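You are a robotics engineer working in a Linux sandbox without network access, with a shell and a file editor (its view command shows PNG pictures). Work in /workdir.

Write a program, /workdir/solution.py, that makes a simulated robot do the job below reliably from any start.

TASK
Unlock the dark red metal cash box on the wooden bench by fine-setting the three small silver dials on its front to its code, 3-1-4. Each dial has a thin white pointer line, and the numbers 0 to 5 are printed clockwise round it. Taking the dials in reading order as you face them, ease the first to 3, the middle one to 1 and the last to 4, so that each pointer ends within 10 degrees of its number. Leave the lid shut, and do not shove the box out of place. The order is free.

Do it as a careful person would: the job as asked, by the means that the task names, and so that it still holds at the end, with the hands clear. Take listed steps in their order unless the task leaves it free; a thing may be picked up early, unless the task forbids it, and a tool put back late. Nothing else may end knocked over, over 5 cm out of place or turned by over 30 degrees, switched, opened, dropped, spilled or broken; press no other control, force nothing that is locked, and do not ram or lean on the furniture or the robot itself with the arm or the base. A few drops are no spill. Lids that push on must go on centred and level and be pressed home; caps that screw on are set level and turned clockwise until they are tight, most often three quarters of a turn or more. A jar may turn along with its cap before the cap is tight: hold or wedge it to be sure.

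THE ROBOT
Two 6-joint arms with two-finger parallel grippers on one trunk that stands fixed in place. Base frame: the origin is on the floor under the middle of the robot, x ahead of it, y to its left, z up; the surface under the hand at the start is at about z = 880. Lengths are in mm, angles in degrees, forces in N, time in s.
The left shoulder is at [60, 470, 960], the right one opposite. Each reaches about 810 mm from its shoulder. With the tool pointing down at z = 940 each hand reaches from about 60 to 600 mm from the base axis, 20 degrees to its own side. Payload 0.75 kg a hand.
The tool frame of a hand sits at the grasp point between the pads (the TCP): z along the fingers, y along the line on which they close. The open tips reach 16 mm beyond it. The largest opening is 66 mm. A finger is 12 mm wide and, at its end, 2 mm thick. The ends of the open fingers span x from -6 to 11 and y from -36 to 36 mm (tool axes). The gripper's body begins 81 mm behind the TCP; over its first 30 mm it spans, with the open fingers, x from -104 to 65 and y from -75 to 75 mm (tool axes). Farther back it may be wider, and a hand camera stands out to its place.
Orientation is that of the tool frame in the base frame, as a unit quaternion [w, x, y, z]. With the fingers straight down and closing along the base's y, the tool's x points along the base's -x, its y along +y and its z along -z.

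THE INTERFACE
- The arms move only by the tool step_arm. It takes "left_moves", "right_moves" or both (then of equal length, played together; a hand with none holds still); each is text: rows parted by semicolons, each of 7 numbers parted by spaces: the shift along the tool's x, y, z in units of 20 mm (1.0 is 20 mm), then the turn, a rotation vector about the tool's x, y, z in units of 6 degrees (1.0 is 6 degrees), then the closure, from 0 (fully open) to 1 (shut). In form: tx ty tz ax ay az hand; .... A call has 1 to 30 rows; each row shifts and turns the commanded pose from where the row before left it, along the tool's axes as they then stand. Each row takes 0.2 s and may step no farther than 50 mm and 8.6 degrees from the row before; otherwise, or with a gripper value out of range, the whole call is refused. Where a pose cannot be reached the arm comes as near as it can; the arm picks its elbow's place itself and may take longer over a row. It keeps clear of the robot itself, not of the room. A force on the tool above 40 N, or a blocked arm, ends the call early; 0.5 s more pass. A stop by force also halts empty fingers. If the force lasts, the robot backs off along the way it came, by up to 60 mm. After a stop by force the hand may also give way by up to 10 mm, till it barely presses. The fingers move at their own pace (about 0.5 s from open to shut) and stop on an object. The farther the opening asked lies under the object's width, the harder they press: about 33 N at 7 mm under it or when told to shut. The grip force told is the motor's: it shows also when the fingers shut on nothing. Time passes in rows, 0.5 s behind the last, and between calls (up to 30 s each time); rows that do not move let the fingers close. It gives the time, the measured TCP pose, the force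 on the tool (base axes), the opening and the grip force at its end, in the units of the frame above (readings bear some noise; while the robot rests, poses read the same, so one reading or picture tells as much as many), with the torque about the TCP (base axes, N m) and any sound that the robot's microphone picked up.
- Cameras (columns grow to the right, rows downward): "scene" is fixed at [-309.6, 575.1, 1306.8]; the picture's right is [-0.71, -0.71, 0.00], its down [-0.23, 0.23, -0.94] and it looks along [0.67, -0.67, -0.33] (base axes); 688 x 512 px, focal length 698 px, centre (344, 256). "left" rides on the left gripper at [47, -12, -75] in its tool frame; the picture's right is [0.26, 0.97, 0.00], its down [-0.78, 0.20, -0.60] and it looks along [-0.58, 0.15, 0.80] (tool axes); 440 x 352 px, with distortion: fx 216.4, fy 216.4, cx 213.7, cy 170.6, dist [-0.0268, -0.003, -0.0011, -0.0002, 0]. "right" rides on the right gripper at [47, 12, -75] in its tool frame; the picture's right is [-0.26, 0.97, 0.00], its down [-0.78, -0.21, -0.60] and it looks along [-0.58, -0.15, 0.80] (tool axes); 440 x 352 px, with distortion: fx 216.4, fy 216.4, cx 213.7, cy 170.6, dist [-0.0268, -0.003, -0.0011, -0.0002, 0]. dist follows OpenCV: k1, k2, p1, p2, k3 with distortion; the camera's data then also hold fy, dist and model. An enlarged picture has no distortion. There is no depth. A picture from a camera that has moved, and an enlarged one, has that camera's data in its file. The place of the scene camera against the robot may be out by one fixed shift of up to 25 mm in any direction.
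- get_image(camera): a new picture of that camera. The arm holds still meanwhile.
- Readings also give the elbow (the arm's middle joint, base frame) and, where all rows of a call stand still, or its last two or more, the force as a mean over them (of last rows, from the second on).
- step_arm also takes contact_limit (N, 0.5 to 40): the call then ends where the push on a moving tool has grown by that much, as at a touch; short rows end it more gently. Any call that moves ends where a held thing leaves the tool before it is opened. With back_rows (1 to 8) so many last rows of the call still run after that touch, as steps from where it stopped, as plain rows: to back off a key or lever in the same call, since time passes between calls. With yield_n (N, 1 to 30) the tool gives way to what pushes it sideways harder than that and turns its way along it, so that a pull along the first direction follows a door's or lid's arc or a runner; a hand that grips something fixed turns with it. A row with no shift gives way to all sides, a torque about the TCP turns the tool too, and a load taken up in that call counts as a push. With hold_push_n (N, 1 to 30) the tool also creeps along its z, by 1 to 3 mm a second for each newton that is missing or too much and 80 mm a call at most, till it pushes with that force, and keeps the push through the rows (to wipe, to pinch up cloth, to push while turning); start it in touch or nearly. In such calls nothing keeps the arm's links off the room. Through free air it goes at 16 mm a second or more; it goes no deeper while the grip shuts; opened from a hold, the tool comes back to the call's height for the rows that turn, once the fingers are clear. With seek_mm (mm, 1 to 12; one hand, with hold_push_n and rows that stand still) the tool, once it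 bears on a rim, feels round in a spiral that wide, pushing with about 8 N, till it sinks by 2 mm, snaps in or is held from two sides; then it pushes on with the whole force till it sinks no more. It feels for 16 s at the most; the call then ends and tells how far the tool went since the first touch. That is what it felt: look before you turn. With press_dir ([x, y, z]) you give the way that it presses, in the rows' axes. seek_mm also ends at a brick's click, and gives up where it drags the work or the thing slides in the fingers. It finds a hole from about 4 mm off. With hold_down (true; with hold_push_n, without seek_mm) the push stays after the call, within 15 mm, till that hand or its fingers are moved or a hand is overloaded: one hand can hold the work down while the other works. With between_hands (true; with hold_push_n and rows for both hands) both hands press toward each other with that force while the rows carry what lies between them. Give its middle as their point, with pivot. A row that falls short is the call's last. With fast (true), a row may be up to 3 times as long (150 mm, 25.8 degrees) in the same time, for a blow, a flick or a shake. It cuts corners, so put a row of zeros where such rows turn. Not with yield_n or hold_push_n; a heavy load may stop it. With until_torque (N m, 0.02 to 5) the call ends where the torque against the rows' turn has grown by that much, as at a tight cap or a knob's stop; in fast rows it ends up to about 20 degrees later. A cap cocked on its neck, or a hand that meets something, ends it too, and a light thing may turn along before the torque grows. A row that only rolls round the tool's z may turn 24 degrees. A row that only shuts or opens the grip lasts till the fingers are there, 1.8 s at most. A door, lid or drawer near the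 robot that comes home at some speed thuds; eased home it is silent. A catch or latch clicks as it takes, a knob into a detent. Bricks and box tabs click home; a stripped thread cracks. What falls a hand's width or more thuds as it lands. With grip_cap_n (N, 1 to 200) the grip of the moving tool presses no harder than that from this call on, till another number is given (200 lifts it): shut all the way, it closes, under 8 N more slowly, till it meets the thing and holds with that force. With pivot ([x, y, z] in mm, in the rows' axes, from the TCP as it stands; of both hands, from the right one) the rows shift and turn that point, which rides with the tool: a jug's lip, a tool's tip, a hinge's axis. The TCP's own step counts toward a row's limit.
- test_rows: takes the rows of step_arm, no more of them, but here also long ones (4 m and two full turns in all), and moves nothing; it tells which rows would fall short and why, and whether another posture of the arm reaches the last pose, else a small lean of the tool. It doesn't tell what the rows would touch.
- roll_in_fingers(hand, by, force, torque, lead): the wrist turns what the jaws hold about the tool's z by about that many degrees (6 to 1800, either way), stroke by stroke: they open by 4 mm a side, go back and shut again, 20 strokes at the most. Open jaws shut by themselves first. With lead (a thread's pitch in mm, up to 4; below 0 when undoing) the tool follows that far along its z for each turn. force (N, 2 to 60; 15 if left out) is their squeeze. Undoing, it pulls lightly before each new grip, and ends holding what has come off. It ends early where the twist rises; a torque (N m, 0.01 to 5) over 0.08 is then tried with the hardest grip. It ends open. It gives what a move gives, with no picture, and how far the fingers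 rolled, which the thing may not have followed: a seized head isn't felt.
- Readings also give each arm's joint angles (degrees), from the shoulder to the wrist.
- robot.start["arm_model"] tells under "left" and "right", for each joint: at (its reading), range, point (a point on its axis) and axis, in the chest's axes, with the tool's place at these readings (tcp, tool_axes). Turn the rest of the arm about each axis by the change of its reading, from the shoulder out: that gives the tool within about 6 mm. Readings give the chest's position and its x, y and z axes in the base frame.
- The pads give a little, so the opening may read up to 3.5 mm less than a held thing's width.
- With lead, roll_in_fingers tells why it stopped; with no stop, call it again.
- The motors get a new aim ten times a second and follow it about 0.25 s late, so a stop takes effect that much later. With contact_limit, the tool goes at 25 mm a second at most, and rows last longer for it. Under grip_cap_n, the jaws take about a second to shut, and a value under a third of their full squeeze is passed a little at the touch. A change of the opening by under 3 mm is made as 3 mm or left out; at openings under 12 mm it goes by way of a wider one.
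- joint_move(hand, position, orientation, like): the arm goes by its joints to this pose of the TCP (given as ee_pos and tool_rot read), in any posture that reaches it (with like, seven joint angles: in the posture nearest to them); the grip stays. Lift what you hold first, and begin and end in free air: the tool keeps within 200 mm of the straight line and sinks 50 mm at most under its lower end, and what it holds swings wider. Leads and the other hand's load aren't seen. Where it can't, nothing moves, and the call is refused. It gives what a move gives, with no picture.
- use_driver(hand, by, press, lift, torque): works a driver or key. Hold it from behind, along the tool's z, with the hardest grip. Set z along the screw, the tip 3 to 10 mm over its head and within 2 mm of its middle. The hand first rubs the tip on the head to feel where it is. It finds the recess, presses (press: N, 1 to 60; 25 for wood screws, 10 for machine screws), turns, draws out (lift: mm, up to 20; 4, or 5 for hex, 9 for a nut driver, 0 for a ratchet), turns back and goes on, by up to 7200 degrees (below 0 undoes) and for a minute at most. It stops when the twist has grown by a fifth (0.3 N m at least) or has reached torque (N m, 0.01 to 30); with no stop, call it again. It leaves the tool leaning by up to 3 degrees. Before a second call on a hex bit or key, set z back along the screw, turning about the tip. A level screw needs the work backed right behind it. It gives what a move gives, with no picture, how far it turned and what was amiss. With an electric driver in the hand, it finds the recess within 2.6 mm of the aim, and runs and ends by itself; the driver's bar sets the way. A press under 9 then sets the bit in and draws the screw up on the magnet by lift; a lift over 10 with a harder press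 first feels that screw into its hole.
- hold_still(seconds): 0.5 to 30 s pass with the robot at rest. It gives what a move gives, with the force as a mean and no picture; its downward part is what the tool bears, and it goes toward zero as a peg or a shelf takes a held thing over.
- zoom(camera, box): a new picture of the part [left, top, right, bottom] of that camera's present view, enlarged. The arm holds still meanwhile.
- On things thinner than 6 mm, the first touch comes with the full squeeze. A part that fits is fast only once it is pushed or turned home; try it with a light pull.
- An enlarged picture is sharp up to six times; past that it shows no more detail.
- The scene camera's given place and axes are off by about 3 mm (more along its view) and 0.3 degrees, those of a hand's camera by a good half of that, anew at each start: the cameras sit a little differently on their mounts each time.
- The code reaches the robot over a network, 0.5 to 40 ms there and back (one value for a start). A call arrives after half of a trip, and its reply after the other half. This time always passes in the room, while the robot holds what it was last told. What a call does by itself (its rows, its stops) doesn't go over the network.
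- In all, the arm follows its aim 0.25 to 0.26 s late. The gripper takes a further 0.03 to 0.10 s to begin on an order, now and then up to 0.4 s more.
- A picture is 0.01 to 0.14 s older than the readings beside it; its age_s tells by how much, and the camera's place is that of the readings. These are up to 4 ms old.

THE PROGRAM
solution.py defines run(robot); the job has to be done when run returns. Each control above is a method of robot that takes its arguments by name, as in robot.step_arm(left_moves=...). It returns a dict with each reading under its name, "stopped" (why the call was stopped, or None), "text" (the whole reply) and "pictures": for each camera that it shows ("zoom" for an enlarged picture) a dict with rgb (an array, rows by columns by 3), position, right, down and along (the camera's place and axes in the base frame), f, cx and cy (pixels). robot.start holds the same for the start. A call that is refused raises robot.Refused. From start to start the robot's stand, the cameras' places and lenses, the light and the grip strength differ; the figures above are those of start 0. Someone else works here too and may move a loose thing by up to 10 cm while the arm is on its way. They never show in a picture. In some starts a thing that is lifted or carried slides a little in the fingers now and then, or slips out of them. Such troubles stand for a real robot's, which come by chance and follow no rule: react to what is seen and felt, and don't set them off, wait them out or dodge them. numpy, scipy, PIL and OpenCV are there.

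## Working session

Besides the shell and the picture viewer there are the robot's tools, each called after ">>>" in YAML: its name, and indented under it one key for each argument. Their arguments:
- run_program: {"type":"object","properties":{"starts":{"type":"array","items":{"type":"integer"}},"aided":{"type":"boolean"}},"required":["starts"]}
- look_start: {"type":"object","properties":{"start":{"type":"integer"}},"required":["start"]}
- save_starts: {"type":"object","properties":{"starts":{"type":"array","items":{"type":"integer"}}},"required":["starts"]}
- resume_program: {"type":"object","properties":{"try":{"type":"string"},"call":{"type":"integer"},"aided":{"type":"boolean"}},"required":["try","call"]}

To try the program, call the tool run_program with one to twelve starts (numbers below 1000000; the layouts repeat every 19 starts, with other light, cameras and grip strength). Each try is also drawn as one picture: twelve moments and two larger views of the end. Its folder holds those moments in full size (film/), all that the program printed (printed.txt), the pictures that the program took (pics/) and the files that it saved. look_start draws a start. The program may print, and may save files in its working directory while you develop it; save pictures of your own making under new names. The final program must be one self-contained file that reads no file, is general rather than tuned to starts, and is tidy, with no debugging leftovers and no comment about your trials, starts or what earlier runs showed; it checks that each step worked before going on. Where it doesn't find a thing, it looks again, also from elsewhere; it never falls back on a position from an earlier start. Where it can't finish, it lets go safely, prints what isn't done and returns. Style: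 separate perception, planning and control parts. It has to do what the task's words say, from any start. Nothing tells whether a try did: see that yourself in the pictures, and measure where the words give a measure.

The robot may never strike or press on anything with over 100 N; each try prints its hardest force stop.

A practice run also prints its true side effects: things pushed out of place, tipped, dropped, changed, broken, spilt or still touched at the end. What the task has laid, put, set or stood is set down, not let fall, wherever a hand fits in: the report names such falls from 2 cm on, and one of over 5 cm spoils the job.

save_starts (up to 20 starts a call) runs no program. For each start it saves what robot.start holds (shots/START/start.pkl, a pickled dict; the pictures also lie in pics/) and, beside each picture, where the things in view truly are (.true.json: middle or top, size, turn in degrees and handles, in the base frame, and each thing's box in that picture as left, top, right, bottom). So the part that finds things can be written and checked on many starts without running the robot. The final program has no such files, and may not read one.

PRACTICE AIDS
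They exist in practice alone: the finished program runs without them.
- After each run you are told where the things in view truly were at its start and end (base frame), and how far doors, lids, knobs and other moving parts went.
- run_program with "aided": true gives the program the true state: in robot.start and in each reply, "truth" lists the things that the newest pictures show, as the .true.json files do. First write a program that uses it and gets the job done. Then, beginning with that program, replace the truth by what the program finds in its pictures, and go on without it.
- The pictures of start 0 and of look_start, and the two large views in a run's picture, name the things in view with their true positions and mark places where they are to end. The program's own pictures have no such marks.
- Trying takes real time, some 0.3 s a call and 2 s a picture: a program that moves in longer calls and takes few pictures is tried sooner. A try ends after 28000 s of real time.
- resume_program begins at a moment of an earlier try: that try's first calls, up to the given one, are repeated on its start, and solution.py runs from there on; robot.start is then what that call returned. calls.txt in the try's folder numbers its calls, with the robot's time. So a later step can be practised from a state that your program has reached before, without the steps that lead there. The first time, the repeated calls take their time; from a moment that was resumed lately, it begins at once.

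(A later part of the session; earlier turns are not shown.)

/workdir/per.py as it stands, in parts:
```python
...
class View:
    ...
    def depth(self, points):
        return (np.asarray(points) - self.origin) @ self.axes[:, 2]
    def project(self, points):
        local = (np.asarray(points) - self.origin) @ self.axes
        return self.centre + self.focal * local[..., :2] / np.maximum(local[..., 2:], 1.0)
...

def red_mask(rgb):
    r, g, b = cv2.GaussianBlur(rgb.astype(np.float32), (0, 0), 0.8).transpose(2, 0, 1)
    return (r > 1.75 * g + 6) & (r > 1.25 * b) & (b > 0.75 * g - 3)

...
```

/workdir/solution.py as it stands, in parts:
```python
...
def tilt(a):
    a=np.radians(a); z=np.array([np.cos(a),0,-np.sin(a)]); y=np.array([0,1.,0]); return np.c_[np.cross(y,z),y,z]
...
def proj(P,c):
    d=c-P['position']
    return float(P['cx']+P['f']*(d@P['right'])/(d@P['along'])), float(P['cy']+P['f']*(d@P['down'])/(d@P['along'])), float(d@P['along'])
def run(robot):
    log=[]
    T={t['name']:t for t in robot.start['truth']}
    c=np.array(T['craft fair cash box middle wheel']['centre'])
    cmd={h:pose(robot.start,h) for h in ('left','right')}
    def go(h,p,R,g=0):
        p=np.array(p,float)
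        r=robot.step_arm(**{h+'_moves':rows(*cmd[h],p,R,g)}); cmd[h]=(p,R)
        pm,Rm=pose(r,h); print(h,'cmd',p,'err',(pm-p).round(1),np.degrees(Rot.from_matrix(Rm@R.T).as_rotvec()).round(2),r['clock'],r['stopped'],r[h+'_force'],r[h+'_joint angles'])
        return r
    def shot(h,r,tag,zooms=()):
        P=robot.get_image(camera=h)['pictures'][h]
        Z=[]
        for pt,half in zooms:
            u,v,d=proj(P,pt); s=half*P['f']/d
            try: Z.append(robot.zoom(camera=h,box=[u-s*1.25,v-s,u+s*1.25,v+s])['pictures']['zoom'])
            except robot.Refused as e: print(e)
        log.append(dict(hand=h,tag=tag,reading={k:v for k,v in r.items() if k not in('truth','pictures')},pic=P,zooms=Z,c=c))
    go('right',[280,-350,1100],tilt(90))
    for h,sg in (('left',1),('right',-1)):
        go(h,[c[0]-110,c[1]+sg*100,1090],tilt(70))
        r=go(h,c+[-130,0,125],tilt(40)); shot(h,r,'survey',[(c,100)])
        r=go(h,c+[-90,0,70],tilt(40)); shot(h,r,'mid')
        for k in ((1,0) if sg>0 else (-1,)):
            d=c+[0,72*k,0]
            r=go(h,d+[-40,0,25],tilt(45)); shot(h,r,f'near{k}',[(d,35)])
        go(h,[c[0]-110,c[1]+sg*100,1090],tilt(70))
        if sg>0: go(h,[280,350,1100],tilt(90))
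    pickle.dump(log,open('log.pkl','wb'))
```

View /workdir/pics/a.png

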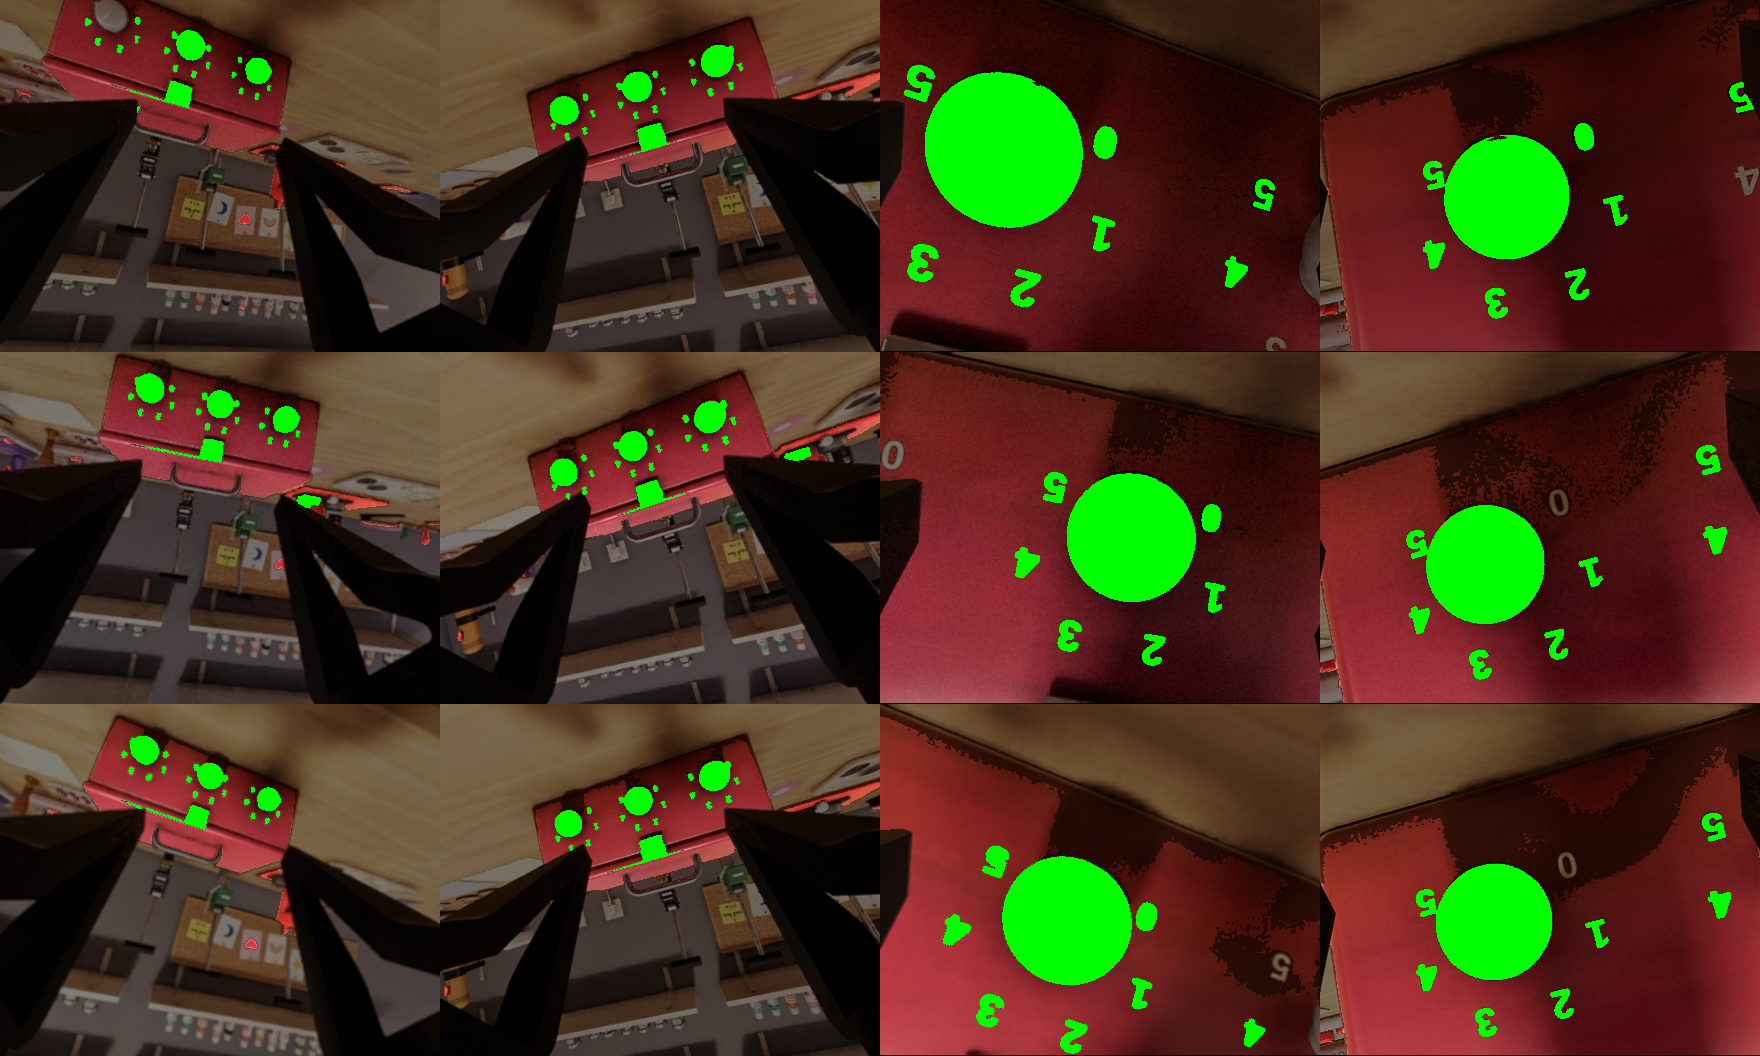

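```bash
cd /workdir; python3 - <<'E'
s=open('per.py').read()
s=s[:s.index('def red_mask')]+'''
def channels(view, blur):
    return cv2.GaussianBlur(view.rgb.astype(np.float32), (0, 0), blur).transpose(2, 0, 1)

def red_mask(view):
    r, g, b = channels(view, 0.8)
    return (r > 1.8 * g + 5) & (r > 1.25 * b) & (r - g > 4 * (g - b))

def disc(radius):
    n = max(int(round(radius)), 1)
    return cv2.getStructuringElement(cv2.MORPH_ELLIPSE, (2 * n + 1, 2 * n + 1))

def pale_mask(view):
    r, g, _ = channels(view, 0.7)
    return ((g > 0.56 * r) & (g > 25)).astype(np.uint8)

def patches_on_red(view, mask, least_area):
    """Yields the pixels of each patch of the mask that has red paint round it."""
    red = red_mask(view)
    labels, _ = ndimage.label(mask)
    for label, box in enumerate(ndimage.find_objects(labels), 1):
        if any(side.start == 0 or side.stop == end for side, end in zip(box, mask.shape)):
            continue
        box = tuple(slice(max(side.start - 5, 0), side.stop + 5) for side in box)
        patch = labels[box] == label
        if patch.sum() < least_area:
            continue
        filled = ndimage.binary_fill_holes(patch)
        ring = ndimage.binary_dilation(filled, iterations=4) & ~ndimage.binary_dilation(filled, iterations=2)
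        if red[box][ring].mean() > 0.5:
            yield np.argwhere(filled)[:, ::-1] + (box[1].start, box[0].start)

def find_knobs(view, radius):
    """Outlines of round pale patches on red, no thinner than about half this radius."""
    knobs = []
    for pixels in patches_on_red(view, cv2.morphologyEx(pale_mask(view), cv2.MORPH_OPEN, disc(0.5 * radius)), radius ** 2):
        centre = pixels.mean(0)
        spread = np.sqrt(np.linalg.eigvalsh(np.cov(pixels.T)))
        if spread[0] > 0.6 * spread[1]:
            knobs.append((centre, np.sqrt(len(pixels) / np.pi)))
    return knobs

def knob_outline(view, centre, radius):
    r, g, _ = channels(view, 0.7)
    paleness = g / (r + 8)
    angles = np.linspace(0, 2 * np.pi, 36, endpoint=False)
    ways = np.column_stack([np.cos(angles), np.sin(angles)])
    steps = np.arange(0.7 * radius, 1.35 * radius, 0.25)
    spokes = centre + ways[:, None] * steps[:, None]
    fall = -ndimage.gaussian_filter1d(ndimage.map_coordinates(g, [spokes[..., 1], spokes[..., 0]], order=1), 2, axis=1, order=1)
    pale = ndimage.map_coordinates(paleness, [spokes[..., 1], spokes[..., 0]], order=1)
    first = np.argmax(pale < 0.55, axis=1)
    near = np.abs(np.arange(len(steps)) - first[:, None]) <= 8
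    return spokes[np.arange(len(ways)), np.argmax(fall * near, axis=1)]

def find_numerals(view, px_per_mm):
    _, g, _ = channels(view, 0.7)
    ink = cv2.morphologyEx(g, cv2.MORPH_TOPHAT, disc(2.0 * px_per_mm))
    peak = cv2.dilate(ink, disc(2.0 * px_per_mm))
    mask = (ink > 0.45 * peak) & (ink > 12) & (ink > 0.3 * g)
    out = []
    for pixels in patches_on_red(view, mask, 4 * px_per_mm ** 2):
        if np.ptp(pixels, axis=0).max() < 14 * px_per_mm:
            out.append(pixels)
    return out
'''
open('per.py','w').write(s)
E
cat > t2.py <<'E'
import pickle
from per import *
from PIL import Image
from scipy.sparse import lil_matrix
def nominal(rad=24.):
    a=np.radians(-125+50*np.arange(6)); return np.c_[np.zeros(6),-rad*np.sin(a),rad*np.cos(a)]
def onplane(v,R,t,px,h=0):
    d=np.c_[(px-v.centre)/v.focal,np.ones(len(px))]@v.axes.T@R; o=(v.origin-t)@R
    return o+d*((-h-o[0])/d[:,:1])
obs=[]
for s in (0,3,7,8,15,16):
    L=pickle.load(open(f'runs/004_start{s}/log.pkl','rb'))
    for e in L:
        c=e['c']+[11,0,0]
        views=[View(z) for z in e['zooms']] if e['tag'].startswith('near') else [View(e['pic'])] if e['tag']=='mid' else []
        for v in views:
            k=int(e['tag'][4:]) if e['tag'].startswith('near') else 0
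            sc=v.focal[0]/v.depth(c+[0,72*k,0])
            K=find_knobs(v,13*sc)
            if e['tag']=='mid':
                K=sorted(K,key=lambda q:q[0][1]-0)[:4]; K=sorted(K,key=lambda q:-q[1])[:4]
                best=None
                for tri in itertools.permutations(K,3):
                    pr=v.project(c+np.array([[-18,72*j,0] for j in(-1,0,1)])); d=np.array([q[0] for q in tri])-pr
                    er=np.abs(d-d.mean(0)).sum()
                    if best is None or er<best[0]: best=(er,tri)
                if best is None: continue
                KK=dict(zip((-1,0,1),best[1]))
            else: KK={k:max(K,key=lambda q:q[1])}
            def pose(x): return Rotation.from_rotvec(x[:3]).as_matrix(), c+x[3:6]
            def f(x):
                R,t=pose(x); o=[x[:3]*20]
                for j,(p,r) in KK.items():
                    P=t+R@[-18,72*j,0]; o+=[v.project(P)-p,[13*v.focal[0]/v.depth(P)-r]]
                return np.concatenate(o)
            x=least_squares(f,np.zeros(6)).x
            N=find_numerals(v,sc); C=np.array([n.mean(0) for n in N])
            for it,tol in enumerate((7,4,2.5)):
                R,t=pose(x); M=[]
                for j in (-1,0,1):
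                    for d,q in enumerate(nominal()):
                        if it==0 and j not in KK: continue
                        p=v.project(t+R@(q+[0,72*j,0])); dd=np.linalg.norm(C-p,axis=1)
                        if dd.min()<tol*sc and all(np.linalg.norm(C[dd.argmin()]-kp)>kr+3.5*sc for kp,kr in KK.values()): M.append((j,d,dd.argmin()))
                def f2(x):
                    R,t=pose(x); return np.concatenate([f(x)]+[v.project(t+R@(nominal()[d]+[0,72*j,0]))-C[i] for j,d,i in M])
                x=least_squares(f2,x,loss='soft_l1').x
            obs.append(dict(v=v,c=c,x=x,sc=sc,M=[(j,d,N[i]) for j,d,i in M],O={j:knob_outline(v,*q) for j,q in KK.items()},tag=(s,e['hand'],e['tag'])))
print(len(obs),[len(o['M']) for o in obs])
def res(p,o,x):
    D=np.c_[np.zeros(6),p[:12].reshape(6,2)]; r,h=p[12:14]
    R,t=Rotation.from_rotvec(x[:3]).as_matrix(), o['c']+x[3:6]
    out=[o['v'].project(t+R@(D[d]+[0,72*j,0]))-n.mean(0) for j,d,n in o['M']]
    for j,px in o['O'].items():
        q=onplane(o['v'],R,t,px,h); out.append((np.hypot(q[:,1]-72*j,q[:,2])-r)*o['sc']*0.4)
    return np.concatenate(out)
def F(p): return np.concatenate([res(p,o,p[14+6*i:20+6*i]) for i,o in enumerate(obs)])
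p0=np.r_[nominal()[:,1:].ravel(),13,18,np.concatenate([o['x'] for o in obs])]
n=[len(res(p0,o,o['x'])) for o in obs]; S=lil_matrix((sum(n),len(p0))); S[:,:14]=1
for i,a in enumerate(np.cumsum([0]+n[:-1])): S[a:a+n[i],14+6*i:20+6*i]=1
r=least_squares(F,p0,jac_sparsity=S,loss='soft_l1',f_scale=0.3,x_scale='jac',max_nfev=80,tr_options=dict(atol=1e-10,btol=1e-10))
p=r.x; D=p[:12].reshape(6,2)
print('digits',D.round(2),np.hypot(*D.T).round(2),np.degrees(np.arctan2(-D[:,0],D[:,1])).round(1),'r,h',p[12:14], 'med',np.median(np.abs(r.fun)))
BB=[[] for _ in range(6)]
for i,o in enumerate(obs):
    x=p[14+6*i:20+6*i]; R,t=Rotation.from_rotvec(x[:3]).as_matrix(), o['c']+x[3:6]
    if i<15: print(o['tag'],np.degrees(x[:3]).round(1),x[3:].round(1),np.median(np.abs(res(p,o,x))).round(2))
    if o['sc']>3:
        for j,d,n_ in o['M']:
            q=onplane(o['v'],R,t,n_)[:,1:]-[72*j,0]; BB[d].append(np.r_[(q.min(0)+q.max(0))/2,np.ptp(q,axis=0)])
B=np.array([np.median(b,0) for b in BB]); print(B.round(2),np.hypot(*B[:,:2].T).round(2),np.degrees(np.arctan2(-B[:,0],B[:,1])).round(1))
pickle.dump((obs,p),open('ba.pkl','wb'))
E
time python3 t2.py
```

```text
30 [11, 5, 5, 13, 5, 12, 6, 6, 14, 5, 12, 6, 6, 8, 5, 11, 6, 6, 15, 5, 14, 5, 5, 9, 5, 8, 5, 5, 14, 5]
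digits [[ 18.34 -11.32]
 [ 21.72   6.52]
 [  9.66  20.92]
 [ -9.57  21.06]
 [-21.49   6.72]
 [-17.96 -11.27]] [21.55 22.67 23.05 23.13 22.52 21.21] [-121.7  -73.3  -24.8   24.4   72.6  122.1] r,h [13.30386216 12.91922115] med 0.11548208762694928
(0, 'left', 'mid') [ 1.6  2.1 -5.9] [-15.6 -22.1   6.2] 0.11
(0, 'left', 'near1') [ 1.7  3.1 -6.4] [-22.6 -19.4   1.5] 0.1
(0, 'left', 'near0') [ 1.7  2.6 -6. ] [-14.9 -19.3   4.5] 0.16
(0, 'right', 'mid') [-2.2  4.1 -1.5] [  6.  -13.7   0.8] 0.1
(0, 'right', 'near-1') [-2.2  3.2 -0.5] [ 7.9 -8.9 -1.9] 0.13
(3, 'left', 'mid') [-1.8  5.8  2.9] [ 0.7  8.9 -3. ] 0.13
(3, 'left', 'near1') [-1.9  4.8  3.1] [7.6 8.9 0.4] 0.09
(3, 'left', 'near0') [-1.8  4.7  3.2] [ 3.9  7.4 -1.8] 0.14
(3, 'right', 'mid') [-5.   6.1 -0.3] [ 11.5 -20.3   1.2] 0.12
(3, 'right', 'near-1') [-4.6  4.   0.9] [ 12.1 -14.7  -4. ] 0.13
(7, 'left', 'mid') [-2.3  2.6 -1.3] [ -1.9 -14.5   5.5] 0.11
(7, 'left', 'near1') [-2.   2.4 -1.4] [ -3.6 -10.9   4.6] 0.09
(7, 'left', 'near0') [-2.   1.9 -0.9] [ -1.3 -12.5   3.8] 0.14
(7, 'right', 'mid') [-5.3  5.2  3.8] [5.8 2.8 1.4] 0.13
(7, 'right', 'near-1') [-4.8  3.4  4.7] [-0.2  3.8 -5.6] 0.13
[[ 18.29 -11.32   4.29   6.34]
 [ 21.59   6.86   4.33   6.43]
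 [  9.73  21.07   4.59   6.71]
 [ -9.33  21.09   4.65   6.76]
 [-21.3    6.85   5.17   6.56]
 [-18.04 -11.32   4.52   6.51]] [21.51 22.66 23.21 23.07 22.37 21.3 ] [-121.7  -72.4  -24.8   23.9   72.2  122.1]
real	0m5.985s
user	0m5.881s
sys	0m0.304s
```

```bash
cd /workdir; cp solution.py probe_views.py; python3 - <<'E'
s=open('solution.py').read()
s=s[:s.index('def run(robot)')]+'''
def run(robot):
    T={t['name']:t for t in robot.start['truth']}
    c=np.array(T['craft fair cash box middle wheel']['centre'])
    P=robot.start['pictures']['scene']; Z=[]
    for k in (-1,0,1):
        u,v,d=proj(P,c+[0,72*k,0])
        Z.append(robot.zoom(camera='scene',box=[u-57,v-43,u+57,v+43])['pictures']['zoom'])
    pickle.dump((c,Z),open('log.pkl','wb'))
'''
open('solution.py','w').write(s)
E
```

```text
(no output)
```

>>> run_program:
  starts: [8,16]
  aided: true

```text
start 8: the program ran to its end; ended at 0 s after 3 calls; force stops 0; side effects: none; picture: runs/005_start8/film.png
truly, at the start (base frame, mm): craft fair cash box left wheel middle [369.0, 122.0, 920.0], turned to 100.0 degrees (shut 0.0, open 250.0); craft fair cash box middle wheel middle [369.0, 50.0, 920.0], turned to 150.0 degrees (shut 0.0, open 250.0); craft fair cash box right wheel middle [369.0, -22.0, 920.0], turned to 150.0 degrees (shut 0.0, open 250.0); cash box lid middle [459.0, 50.0, 972.0], turned to -0.0 degrees (shut 0.0, open 100.0); craft fair cash box middle [460.0, 50.0, 922.0], turned -90.0 degrees; bookplate middle [590.0, -95.0, 880.0], turned -93.0 degrees; stuffed envelope middle [580.0, -260.0, 881.0], turned -88.0 degrees; sealing wax bead middle [673.0, -194.0, 888.0], turned -90.0 degrees; paper rosette middle [595.0, 205.0, 881.0], turned -90.0 degrees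; sealing wax bead middle [673.0, -220.0, 888.0], turned -90.0 degrees; sealing wax bead middle [697.0, -194.0, 888.0], turned -90.0 degrees; wax bead dish middle [685.0, -220.0, 885.0], turned -90.0 degrees; sealing wax bead middle [673.0, -246.0, 888.0], turned -90.0 degrees; paper rosette middle [595.0, 290.0, 881.0], turned -90.0 degrees; sealing wax bead middle [697.0, -220.0, 888.0], turned -90.0 degrees; sealing wax bead middle [697.0, -246.0, 888.0], turned -90.0 degrees
truly, at the end (base frame, mm): craft fair cash box left wheel middle [369.0, 122.0, 920.0], turned to 100.0 degrees (shut 0.0, open 250.0); craft fair cash box middle wheel middle [369.0, 50.0, 920.0], turned to 150.0 degrees (shut 0.0, open 250.0); craft fair cash box right wheel middle [369.0, -22.0, 920.0], turned to 150.0 degrees (shut 0.0, open 250.0); cash box lid middle [459.0, 50.0, 972.0], turned to -0.0 degrees (shut 0.0, open 100.0); craft fair cash box middle [460.0, 50.0, 922.0], turned -90.0 degrees; bookplate middle [590.0, -95.0, 880.0], turned -93.0 degrees; stuffed envelope middle [580.0, -260.0, 881.0], turned -88.0 degrees; sealing wax bead middle [673.0, -194.0, 888.0], turned -90.0 degrees; paper rosette middle [595.0, 205.0, 881.0], turned -90.0 degrees; sealing wax bead middle [673.0, -220.0, 888.0], turned -90.0 degrees; sealing wax bead middle [697.0, -194.0, 888.0], turned -90.0 degrees; wax bead dish middle [685.0, -220.0, 885.0], turned -90.0 degrees; sealing wax bead middle [673.0, -246.0, 888.0], turned -90.0 degrees; paper rosette middle [595.0, 290.0, 881.0], turned -90.0 degrees; sealing wax bead middle [697.0, -220.0, 888.0], turned -90.0 degrees; sealing wax bead middle [697.0, -246.0, 888.0], turned -90.0 degrees
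truly, parts that move: craft fair cash box left wheel turns from 0 (shut) to 250 (open) degrees: 100 at the start, 100 to 100 on the way, 100 at the end; craft fair cash box middle wheel turns from 0 (shut) to 250 (open) degrees: 150 at the start, 150 to 150 on the way, 150 at the end; craft fair cash box right wheel turns from 0 (shut) to 250 (open) degrees: 150 at the start, 150 to 150 on the way, 150 at the end; cash box lid turns from 0 (shut) to 100 (open) degrees: -0 at the start, -0 to -0 on the way, -0 at the end

start 16: the program ran to its end; ended at 0 s after 3 calls; force stops 0; side effects: none; picture: runs/005_start16/film.png
truly, at the start (base frame, mm): craft fair cash box left wheel middle [369.0, 72.0, 920.0], turned to 100.0 degrees (shut 0.0, open 250.0); craft fair cash box middle wheel middle [369.0, 0.0, 920.0], turned to 150.0 degrees (shut 0.0, open 250.0); craft fair cash box right wheel middle [369.0, -72.0, 920.0], turned to 150.0 degrees (shut 0.0, open 250.0); cash box lid middle [459.0, 0.0, 972.0], turned to -0.0 degrees (shut 0.0, open 100.0); craft fair cash box middle [460.0, 0.0, 922.0], turned -90.0 degrees; bookplate middle [590.0, -145.0, 880.0], turned -93.0 degrees; paper rosette middle [595.0, 155.0, 881.0], turned -90.0 degrees; paper rosette middle [595.0, 240.0, 881.0], turned -90.0 degrees; stuffed envelope middle [580.0, -310.0, 881.0], turned -88.0 degrees; pin back middle [580.0, 355.0, 886.0], turned -90.0 degrees; sealing wax bead middle [673.0, -244.0, 888.0], turned -90.0 degrees; sealing wax bead middle [673.0, -270.0, 888.0], turned -90.0 degrees; sealing wax bead middle [697.0, -244.0, 888.0], turned -90.0 degrees; sealing wax bead middle [673.0, -296.0, 888.0], turned -90.0 degrees; wax bead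 dish middle [685.0, -270.0, 885.0], turned -90.0 degrees; sealing wax bead middle [697.0, -270.0, 888.0], turned -90.0 degrees
truly, at the end (base frame, mm): craft fair cash box left wheel middle [369.0, 72.0, 920.0], turned to 100.0 degrees (shut 0.0, open 250.0); craft fair cash box middle wheel middle [369.0, 0.0, 920.0], turned to 150.0 degrees (shut 0.0, open 250.0); craft fair cash box right wheel middle [369.0, -72.0, 920.0], turned to 150.0 degrees (shut 0.0, open 250.0); cash box lid middle [459.0, 0.0, 972.0], turned to -0.0 degrees (shut 0.0, open 100.0); craft fair cash box middle [460.0, 0.0, 922.0], turned -90.0 degrees; bookplate middle [590.0, -145.0, 880.0], turned -93.0 degrees; paper rosette middle [595.0, 155.0, 881.0], turned -90.0 degrees; paper rosette middle [595.0, 240.0, 881.0], turned -90.0 degrees; stuffed envelope middle [580.0, -310.0, 881.0], turned -88.0 degrees; pin back middle [580.0, 355.0, 886.0], turned -90.0 degrees; sealing wax bead middle [673.0, -244.0, 888.0], turned -90.0 degrees; sealing wax bead middle [673.0, -270.0, 888.0], turned -90.0 degrees; sealing wax bead middle [697.0, -244.0, 888.0], turned -90.0 degrees; sealing wax bead middle [673.0, -296.0, 888.0], turned -90.0 degrees; wax bead dish middle [685.0, -270.0, 885.0], turned -90.0 degrees; sealing wax bead middle [697.0, -270.0, 888.0], turned -90.0 degrees
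truly, parts that move: craft fair cash box left wheel turns from 0 (shut) to 250 (open) degrees: 100 at the start, 100 to 100 on the way, 100 at the end; craft fair cash box middle wheel turns from 0 (shut) to 250 (open) degrees: 150 at the start, 150 to 150 on the way, 150 at the end; craft fair cash box right wheel turns from 0 (shut) to 250 (open) degrees: 150 at the start, 150 to 150 on the way, 150 at the end; cash box lid turns from 0 (shut) to 100 (open) degrees: -0 at the start, -0 to -0 on the way, -0 at the end
```

```bash
cd /workdir; cat > t3.py <<'E'
import pickle
from per import *
from PIL import Image
def rect(v,c,h,half=36,s=7):
    a=(np.arange(2*half*s)-half*s+.5)/s
    Y,Z=np.meshgrid(-a,-a); P=c+np.stack([np.full_like(Y,-h),Y,Z],-1)
    p=v.project(P).astype(np.float32); return cv2.remap(v.rgb,p[...,0],p[...,1],cv2.INTER_LINEAR)
c,Z=pickle.load(open('runs/005_start8/log.pkl','rb')); a=Z[2]['rgb'][:504,100:604]
c,Z=pickle.load(open('runs/005_start16/log.pkl','rb')); b=rect(View(Z[0]),c+[11,-72,0],0)
L=pickle.load(open('runs/003_start1/log.pkl','rb')); d=rect(View(L[0]['pictures']['zoom']),np.array([380,0,920.]),0)
Image.fromarray(np.hstack([a,b,d])).save('pics/a.png')
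for im in (b,d):
    g=im[...,1]>110; lab,n=ndimage.label(g)
    for i,sl in enumerate(ndimage.find_objects(lab),1):
        if (lab==i).sum()>200: print([round(((q.start+q.stop)/2-252)/7,2) for q in sl[::-1]],[round((q.stop-q.start)/7,2) for q in sl[::-1]])
    print()
E
python3 t3.py
```

```text
[21.57, -19.57] [4.86, 6.86]
[2.86, -19.5] [4.86, 6.71]
[33.36, -5.43] [5.29, 6.86]
[-8.86, -5.36] [4.57, 6.71]
[5.07, 6.64] [28.43, 27.86]
[30.29, 12.86] [4.86, 6.86]

[-31.36, -17.57] [4.71, 6.86]
[-12.79, -17.57] [4.71, 6.86]
[-12.64, 7.14] [30.14, 28.0]
[28.14, -3.5] [4.57, 6.71]
[31.29, 14.79] [4.57, 6.71]
```

View /workdir/pics/a.png

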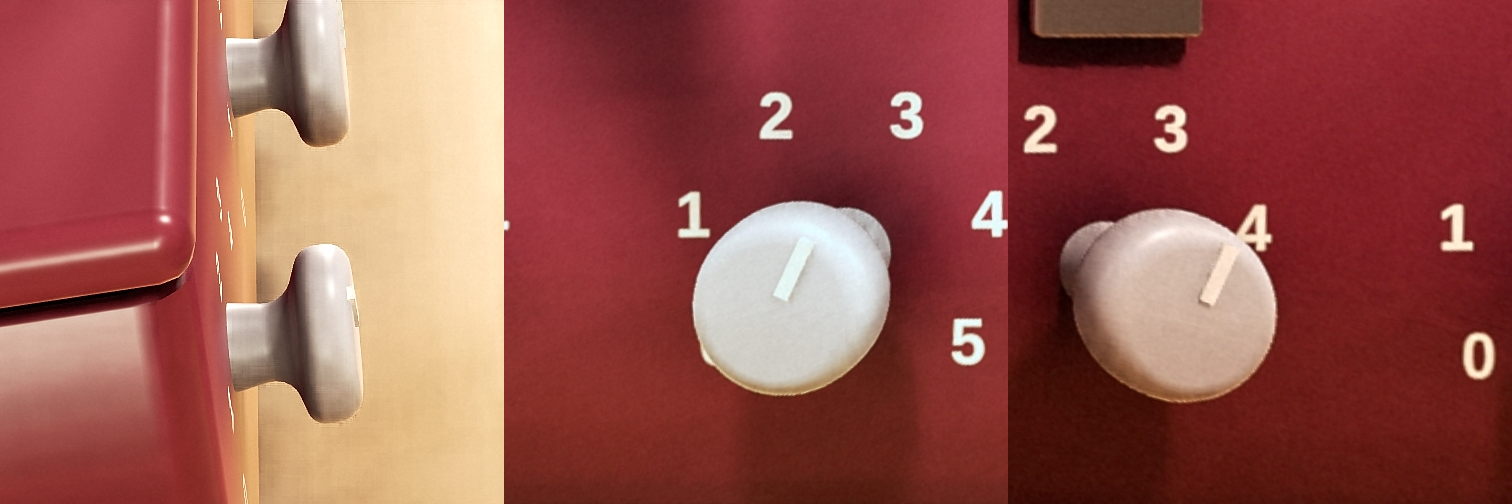

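```bash
cd /workdir; cat > t4.py <<'E'
import pickle
from per import *
obs,p=pickle.load(open('ba.pkl','rb'))
def nominal(rad=22.):
    a=np.radians(-125+50*np.arange(6)); return np.c_[np.zeros(6),-rad*np.sin(a),rad*np.cos(a)]
def res(p,o,x):
    rho,r,h,e,dz=p[:5]; D=nominal(rho)+[0,0,dz]; v=o['v']
    R,t=Rotation.from_rotvec(x[:3]).as_matrix(), o['c']+x[3:6]
    out=[v.project(t+R@(D[d]+[0,72*j,0]))-n.mean(0) for j,d,n in o['M']]
    for j,px in o['O'].items():
        d=np.c_[(px-v.centre)/v.focal,np.ones(len(px))]@v.axes.T@R; c=(v.origin-t)@R-[0,72*j,0]
        q=(c+d*((-h-c[0])/d[:,:1]))[:,1:]; n=np.hypot(*q.T); du=(d[:,1:]*q).sum(1)/n
        out.append(((n-(r-e))*d[:,0]/np.hypot(d[:,0],du)-e)*o['sc']*0.4)
    return np.concatenate(out)
for free in ([0,1,2,3],[0,1,2,3,4]):
    q=np.array([22,13,14,4.,0]); X=[o['x'].copy() for o in obs]
    def F(g):
        qq=q.copy(); qq[free]=g; out=[]
        for i,o in enumerate(obs):
            r=least_squares(lambda x:res(qq,o,x),X[i],loss='soft_l1',f_scale=0.4,x_scale=[.01]*3+[1]*3); X[i]=r.x
            out.append(np.sign(r.fun)*np.sqrt(2*0.16*(np.sqrt(1+(r.fun/.4)**2)-1)))
        return np.concatenate(out)
    g=q[free].copy()
    for it in range(4):
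        f0=F(g); J=np.array([(F(g+0.05*np.eye(len(g))[k])-f0)/0.05 for k in range(len(g))]).T
        g=g-np.linalg.lstsq(J,f0,rcond=None)[0]
    f0=F(g); print(g,(f0**2).sum())
    for i in range(0,20,1):
        if free[-1]==3: print(obs[i]['tag'],np.degrees(X[i][:3]).round(1),X[i][3:].round(1))
E
time python3 t4.py
```

```text
[22.3160077  13.2549201  12.91066323  6.16273262] 161.30996460773235
(0, 'left', 'mid') [ 1.3 -2.9 -6.1] [-15.  -22.2   7.2]
(0, 'left', 'near1') [ 1.6 -1.2 -5.6] [-21.1 -19.5   2.2]
(0, 'left', 'near0') [ 1.5 -1.7 -5.4] [-14.5 -19.3   5.4]
(0, 'right', 'mid') [-2.2 -0.7 -1.1] [  6.7 -13.7   1.6]
(0, 'right', 'near-1') [-2.4 -1.1 -0.3] [ 8.2 -8.8 -1.2]
(3, 'left', 'mid') [-1.8  1.2  2.8] [ 1.5  9.  -2.2]
(3, 'left', 'near1') [-1.5  0.3  4. ] [9.2 9.1 0.9]
(3, 'left', 'near0') [-1.5  0.3  4. ] [ 4.2  7.6 -0.8]
(3, 'right', 'mid') [-4.9  2.4  0.2] [ 12.  -20.2   1.9]
(3, 'right', 'near-1') [-4.7 -0.3  1.3] [ 12.4 -14.6  -3.3]
(7, 'left', 'mid') [-2.4 -2.6 -1.2] [ -1.  -14.4   6.4]
(7, 'left', 'near1') [-1.8 -2.2 -0.5] [ -2.3 -10.8   5.3]
(7, 'left', 'near0') [-1.9 -2.5 -0.2] [ -1.1 -12.4   4.8]
(7, 'right', 'mid') [-5.  -1.2  4.3] [6.4 2.9 2.6]
(7, 'right', 'near-1') [-4.8 -0.9  5.2] [-0.2  4.  -4.9]
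(8, 'left', 'mid') [ 1.2 -2.5 -0.9] [ 4.4 -2.7 11.6]
(8, 'left', 'near1') [ 1.7 -3.3 -0.8] [ 2.7 -3.5  5.6]
(8, 'left', 'near0') [ 1.7 -3.4 -0.4] [ 3.4 -2.8  7.6]
(8, 'right', 'mid') [-2.  -0.   1.4] [ 1.8 -0.5  1.1]
(8, 'right', 'near-1') [-1.8 -1.   2.4] [-1.2  0.3 -1.8]
[22.37912746 13.15469154 13.99899048  7.04091898 -0.74348843] 146.1378617297792
real	0m12.915s
user	0m13.036s
sys	0m0.060s
```

```bash
cd /workdir; cat > t5.py <<'E'
import pickle
from per import *
from PIL import Image
rows=[]
for idx,h in ((1,'left'),(5,'right')):
  for sg in (-1,1):
    row=[]
    for s in (0,3,7,8,15,16):
        e=pickle.load(open(f'runs/004_start{s}/log.pkl','rb'))[idx]
        v=View(e['pic']); r=e['reading']; q=r[h+'_tool_rot']; R=Rotation.from_quat([*q[1:],q[0]]).as_matrix(); p=np.array(r[h+'_ee_pos'])
        if sg<0: print(s,h,((v.origin-p)@R).round(1),v.focal,v.centre,r[h+'_gripper_width'])
        pts=v.project(p+np.array([[x,sg*33,z] for x in (-6,0,6) for z in (16,0)])@R.T)
        c=pts[2].round().astype(int); n=25;k=5
        im=cv2.resize(v.rgb[c[1]-n:c[1]+n,c[0]-n:c[0]+n],None,fx=k,fy=k,interpolation=cv2.INTER_CUBIC)
        im=(255*(im/255.)**0.6).astype(np.uint8)
        for a in pts: cv2.circle(im,tuple(((a-c+n+.5)*k).astype(int)),2,(0,255,0),-1)
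        row.append(im)
    rows.append(np.hstack(row))
Image.fromarray(np.vstack(rows)).save('pics/a.png')
E
python3 t5.py
```

```text
0 left [ 47.5 -11.9 -75.6] [216.4 216.4] [213.2 170.1] 66.0
3 left [ 46.8 -11.7 -75.1] [216.4 216.4] [213.2 170.1] 65.9
7 left [ 46.7 -11.8 -75. ] [216.4 216.4] [213.2 170.1] 66.0
8 left [ 47.4 -12.3 -75.9] [216.4 216.4] [213.2 170.1] 65.9
15 left [ 47.  -12.  -75.4] [216.4 216.4] [213.2 170.1] 66.1
16 left [ 47.1 -12.6 -75. ] [216.4 216.4] [213.2 170.1] 66.0
0 right [ 48.   12.7 -75.6] [216.4 216.4] [213.2 170.1] 66.0
3 right [ 47.2  12.9 -75. ] [216.4 216.4] [213.2 170.1] 65.9
7 right [ 47.4  13.4 -74.9] [216.4 216.4] [213.2 170.1] 66.0
8 right [ 47.6  12.4 -75.7] [216.4 216.4] [213.2 170.1] 65.9
15 right [ 47.5  13.1 -75.2] [216.4 216.4] [213.2 170.1] 66.1
16 right [ 46.8  12.5 -74.7] [216.4 216.4] [213.2 170.1] 66.0
```

View /workdir/pics/a.png

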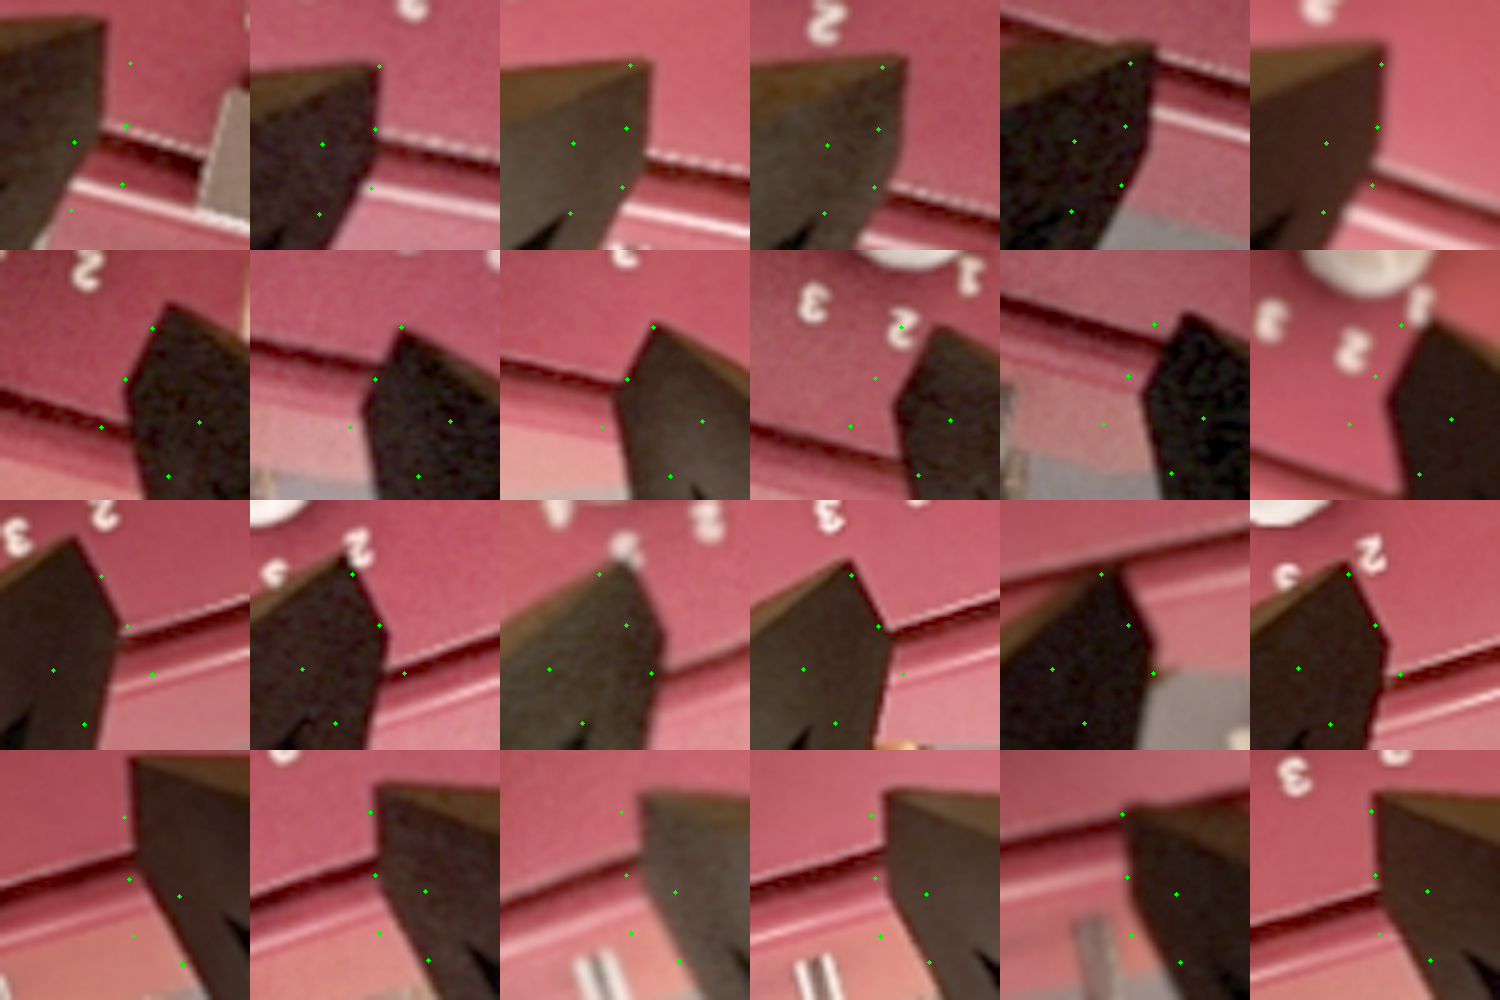

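```bash
cd /workdir; python3 - <<'E'
s=open('probe_views.py').read()
s=s[:s.index('def run(robot)')]+'''
def run(robot):
    log=[]
    for h,sg in (('left',1),('right',-1)):
        r=robot.step_arm(**{h+'_moves':rows(*pose(robot.start,h),np.array([230,sg*260,1060.]),tilt(90))})
        for g in (0,0.2,0.4,0.6):
            r=robot.step_arm(**{h+'_moves':f'0 0 0 0 0 0 {g};0 0 0 0 0 0 {g}'})
            z=robot.zoom(camera=h,box=[115,60,315,220])['pictures']['zoom']
            log.append((h,pose(r,h),r[h+'_gripper_width'],z))
    pickle.dump(log,open('log.pkl','wb'))
'''
open('solution.py','w').write(s)
E
```

```text
(no output)
```

>>> run_program:
  starts: [7]
  aided: true

```text
start 7: the program ran to its end; ended at 13 s after 18 calls; force stops 0; side effects: none; picture: runs/006_start7/film.png
truly, at the start (base frame, mm): craft fair cash box left wheel middle [369.0, 72.0, 920.0], turned to 100.0 degrees (shut 0.0, open 250.0); craft fair cash box middle wheel middle [369.0, 0.0, 920.0], turned to 150.0 degrees (shut 0.0, open 250.0); craft fair cash box right wheel middle [369.0, -72.0, 920.0], turned to 150.0 degrees (shut 0.0, open 250.0); cash box lid middle [459.0, 0.0, 972.0], turned to -0.0 degrees (shut 0.0, open 100.0); craft fair cash box middle [460.0, 0.0, 922.0], turned -90.0 degrees; bookplate middle [590.0, -145.0, 880.0], turned -93.0 degrees; paper rosette middle [595.0, 155.0, 881.0], turned -90.0 degrees; paper rosette middle [595.0, 70.0, 881.0], turned -90.0 degrees; paper rosette middle [595.0, 240.0, 881.0], turned -90.0 degrees; stuffed envelope middle [580.0, -310.0, 881.0], turned -88.0 degrees; pin back middle [580.0, 355.0, 886.0], turned -90.0 degrees; sealing wax bead middle [673.0, -244.0, 888.0], turned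 -90.0 degrees; sealing wax bead middle [673.0, -270.0, 888.0], turned -90.0 degrees; sealing wax bead middle [697.0, -244.0, 888.0], turned -90.0 degrees; sealing wax bead middle [673.0, -296.0, 888.0], turned -90.0 degrees; wax bead dish middle [685.0, -270.0, 885.0], turned -90.0 degrees
truly, at the end (base frame, mm): craft fair cash box left wheel middle [369.0, 72.0, 920.0], turned to 100.0 degrees (shut 0.0, open 250.0); craft fair cash box middle wheel middle [369.0, 0.0, 920.0], turned to 150.0 degrees (shut 0.0, open 250.0); craft fair cash box right wheel middle [369.0, -72.0, 920.0], turned to 150.0 degrees (shut 0.0, open 250.0); cash box lid middle [459.0, 0.0, 972.0], turned to -0.0 degrees (shut 0.0, open 100.0); craft fair cash box middle [460.0, 0.0, 922.0], turned -90.0 degrees; stuffed envelope middle [580.0, -310.0, 881.0], turned -88.0 degrees; pin back middle [580.0, 355.0, 886.0], turned -90.0 degrees; paper rosette middle [595.0, 240.0, 881.0], turned -90.0 degrees; paper rosette middle [595.0, 155.0, 881.0], turned -90.0 degrees; badge parts tray middle [595.0, 440.0, 887.0], turned -90.0 degrees; badge front middle [580.0, 471.0, 886.0], turned -90.0 degrees
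truly, parts that move: craft fair cash box left wheel turns from 0 (shut) to 250 (open) degrees: 100 at the start, 100 to 100 on the way, 100 at the end; craft fair cash box middle wheel turns from 0 (shut) to 250 (open) degrees: 150 at the start, 150 to 150 on the way, 150 at the end; craft fair cash box right wheel turns from 0 (shut) to 250 (open) degrees: 150 at the start, 150 to 150 on the way, 150 at the end; cash box lid turns from 0 (shut) to 100 (open) degrees: -0 at the start, -0 to -0 on the way, -0 at the end
```

```bash
cd /workdir; python3 - <<'E'
import pickle, numpy as np
from PIL import Image
L=pickle.load(open('runs/006_start7/log.pkl','rb'))
print([(l[2],l[3]['rgb'].shape) for l in L])
I=[l[3]['rgb'][:351] for l in L]
Image.fromarray(np.vstack([np.hstack([I[0],I[2],I[3]]),np.hstack([I[4],I[6],I[7]])])).save('pics/a.png')
E
```

```text
[(66.0, (351, 440, 3)), (53.0, (351, 440, 3)), (40.0, (351, 440, 3)), (26.0, (351, 440, 3)), (66.0, (351, 440, 3)), (53.0, (351, 440, 3)), (40.0, (351, 440, 3)), (26.0, (351, 440, 3))]
```

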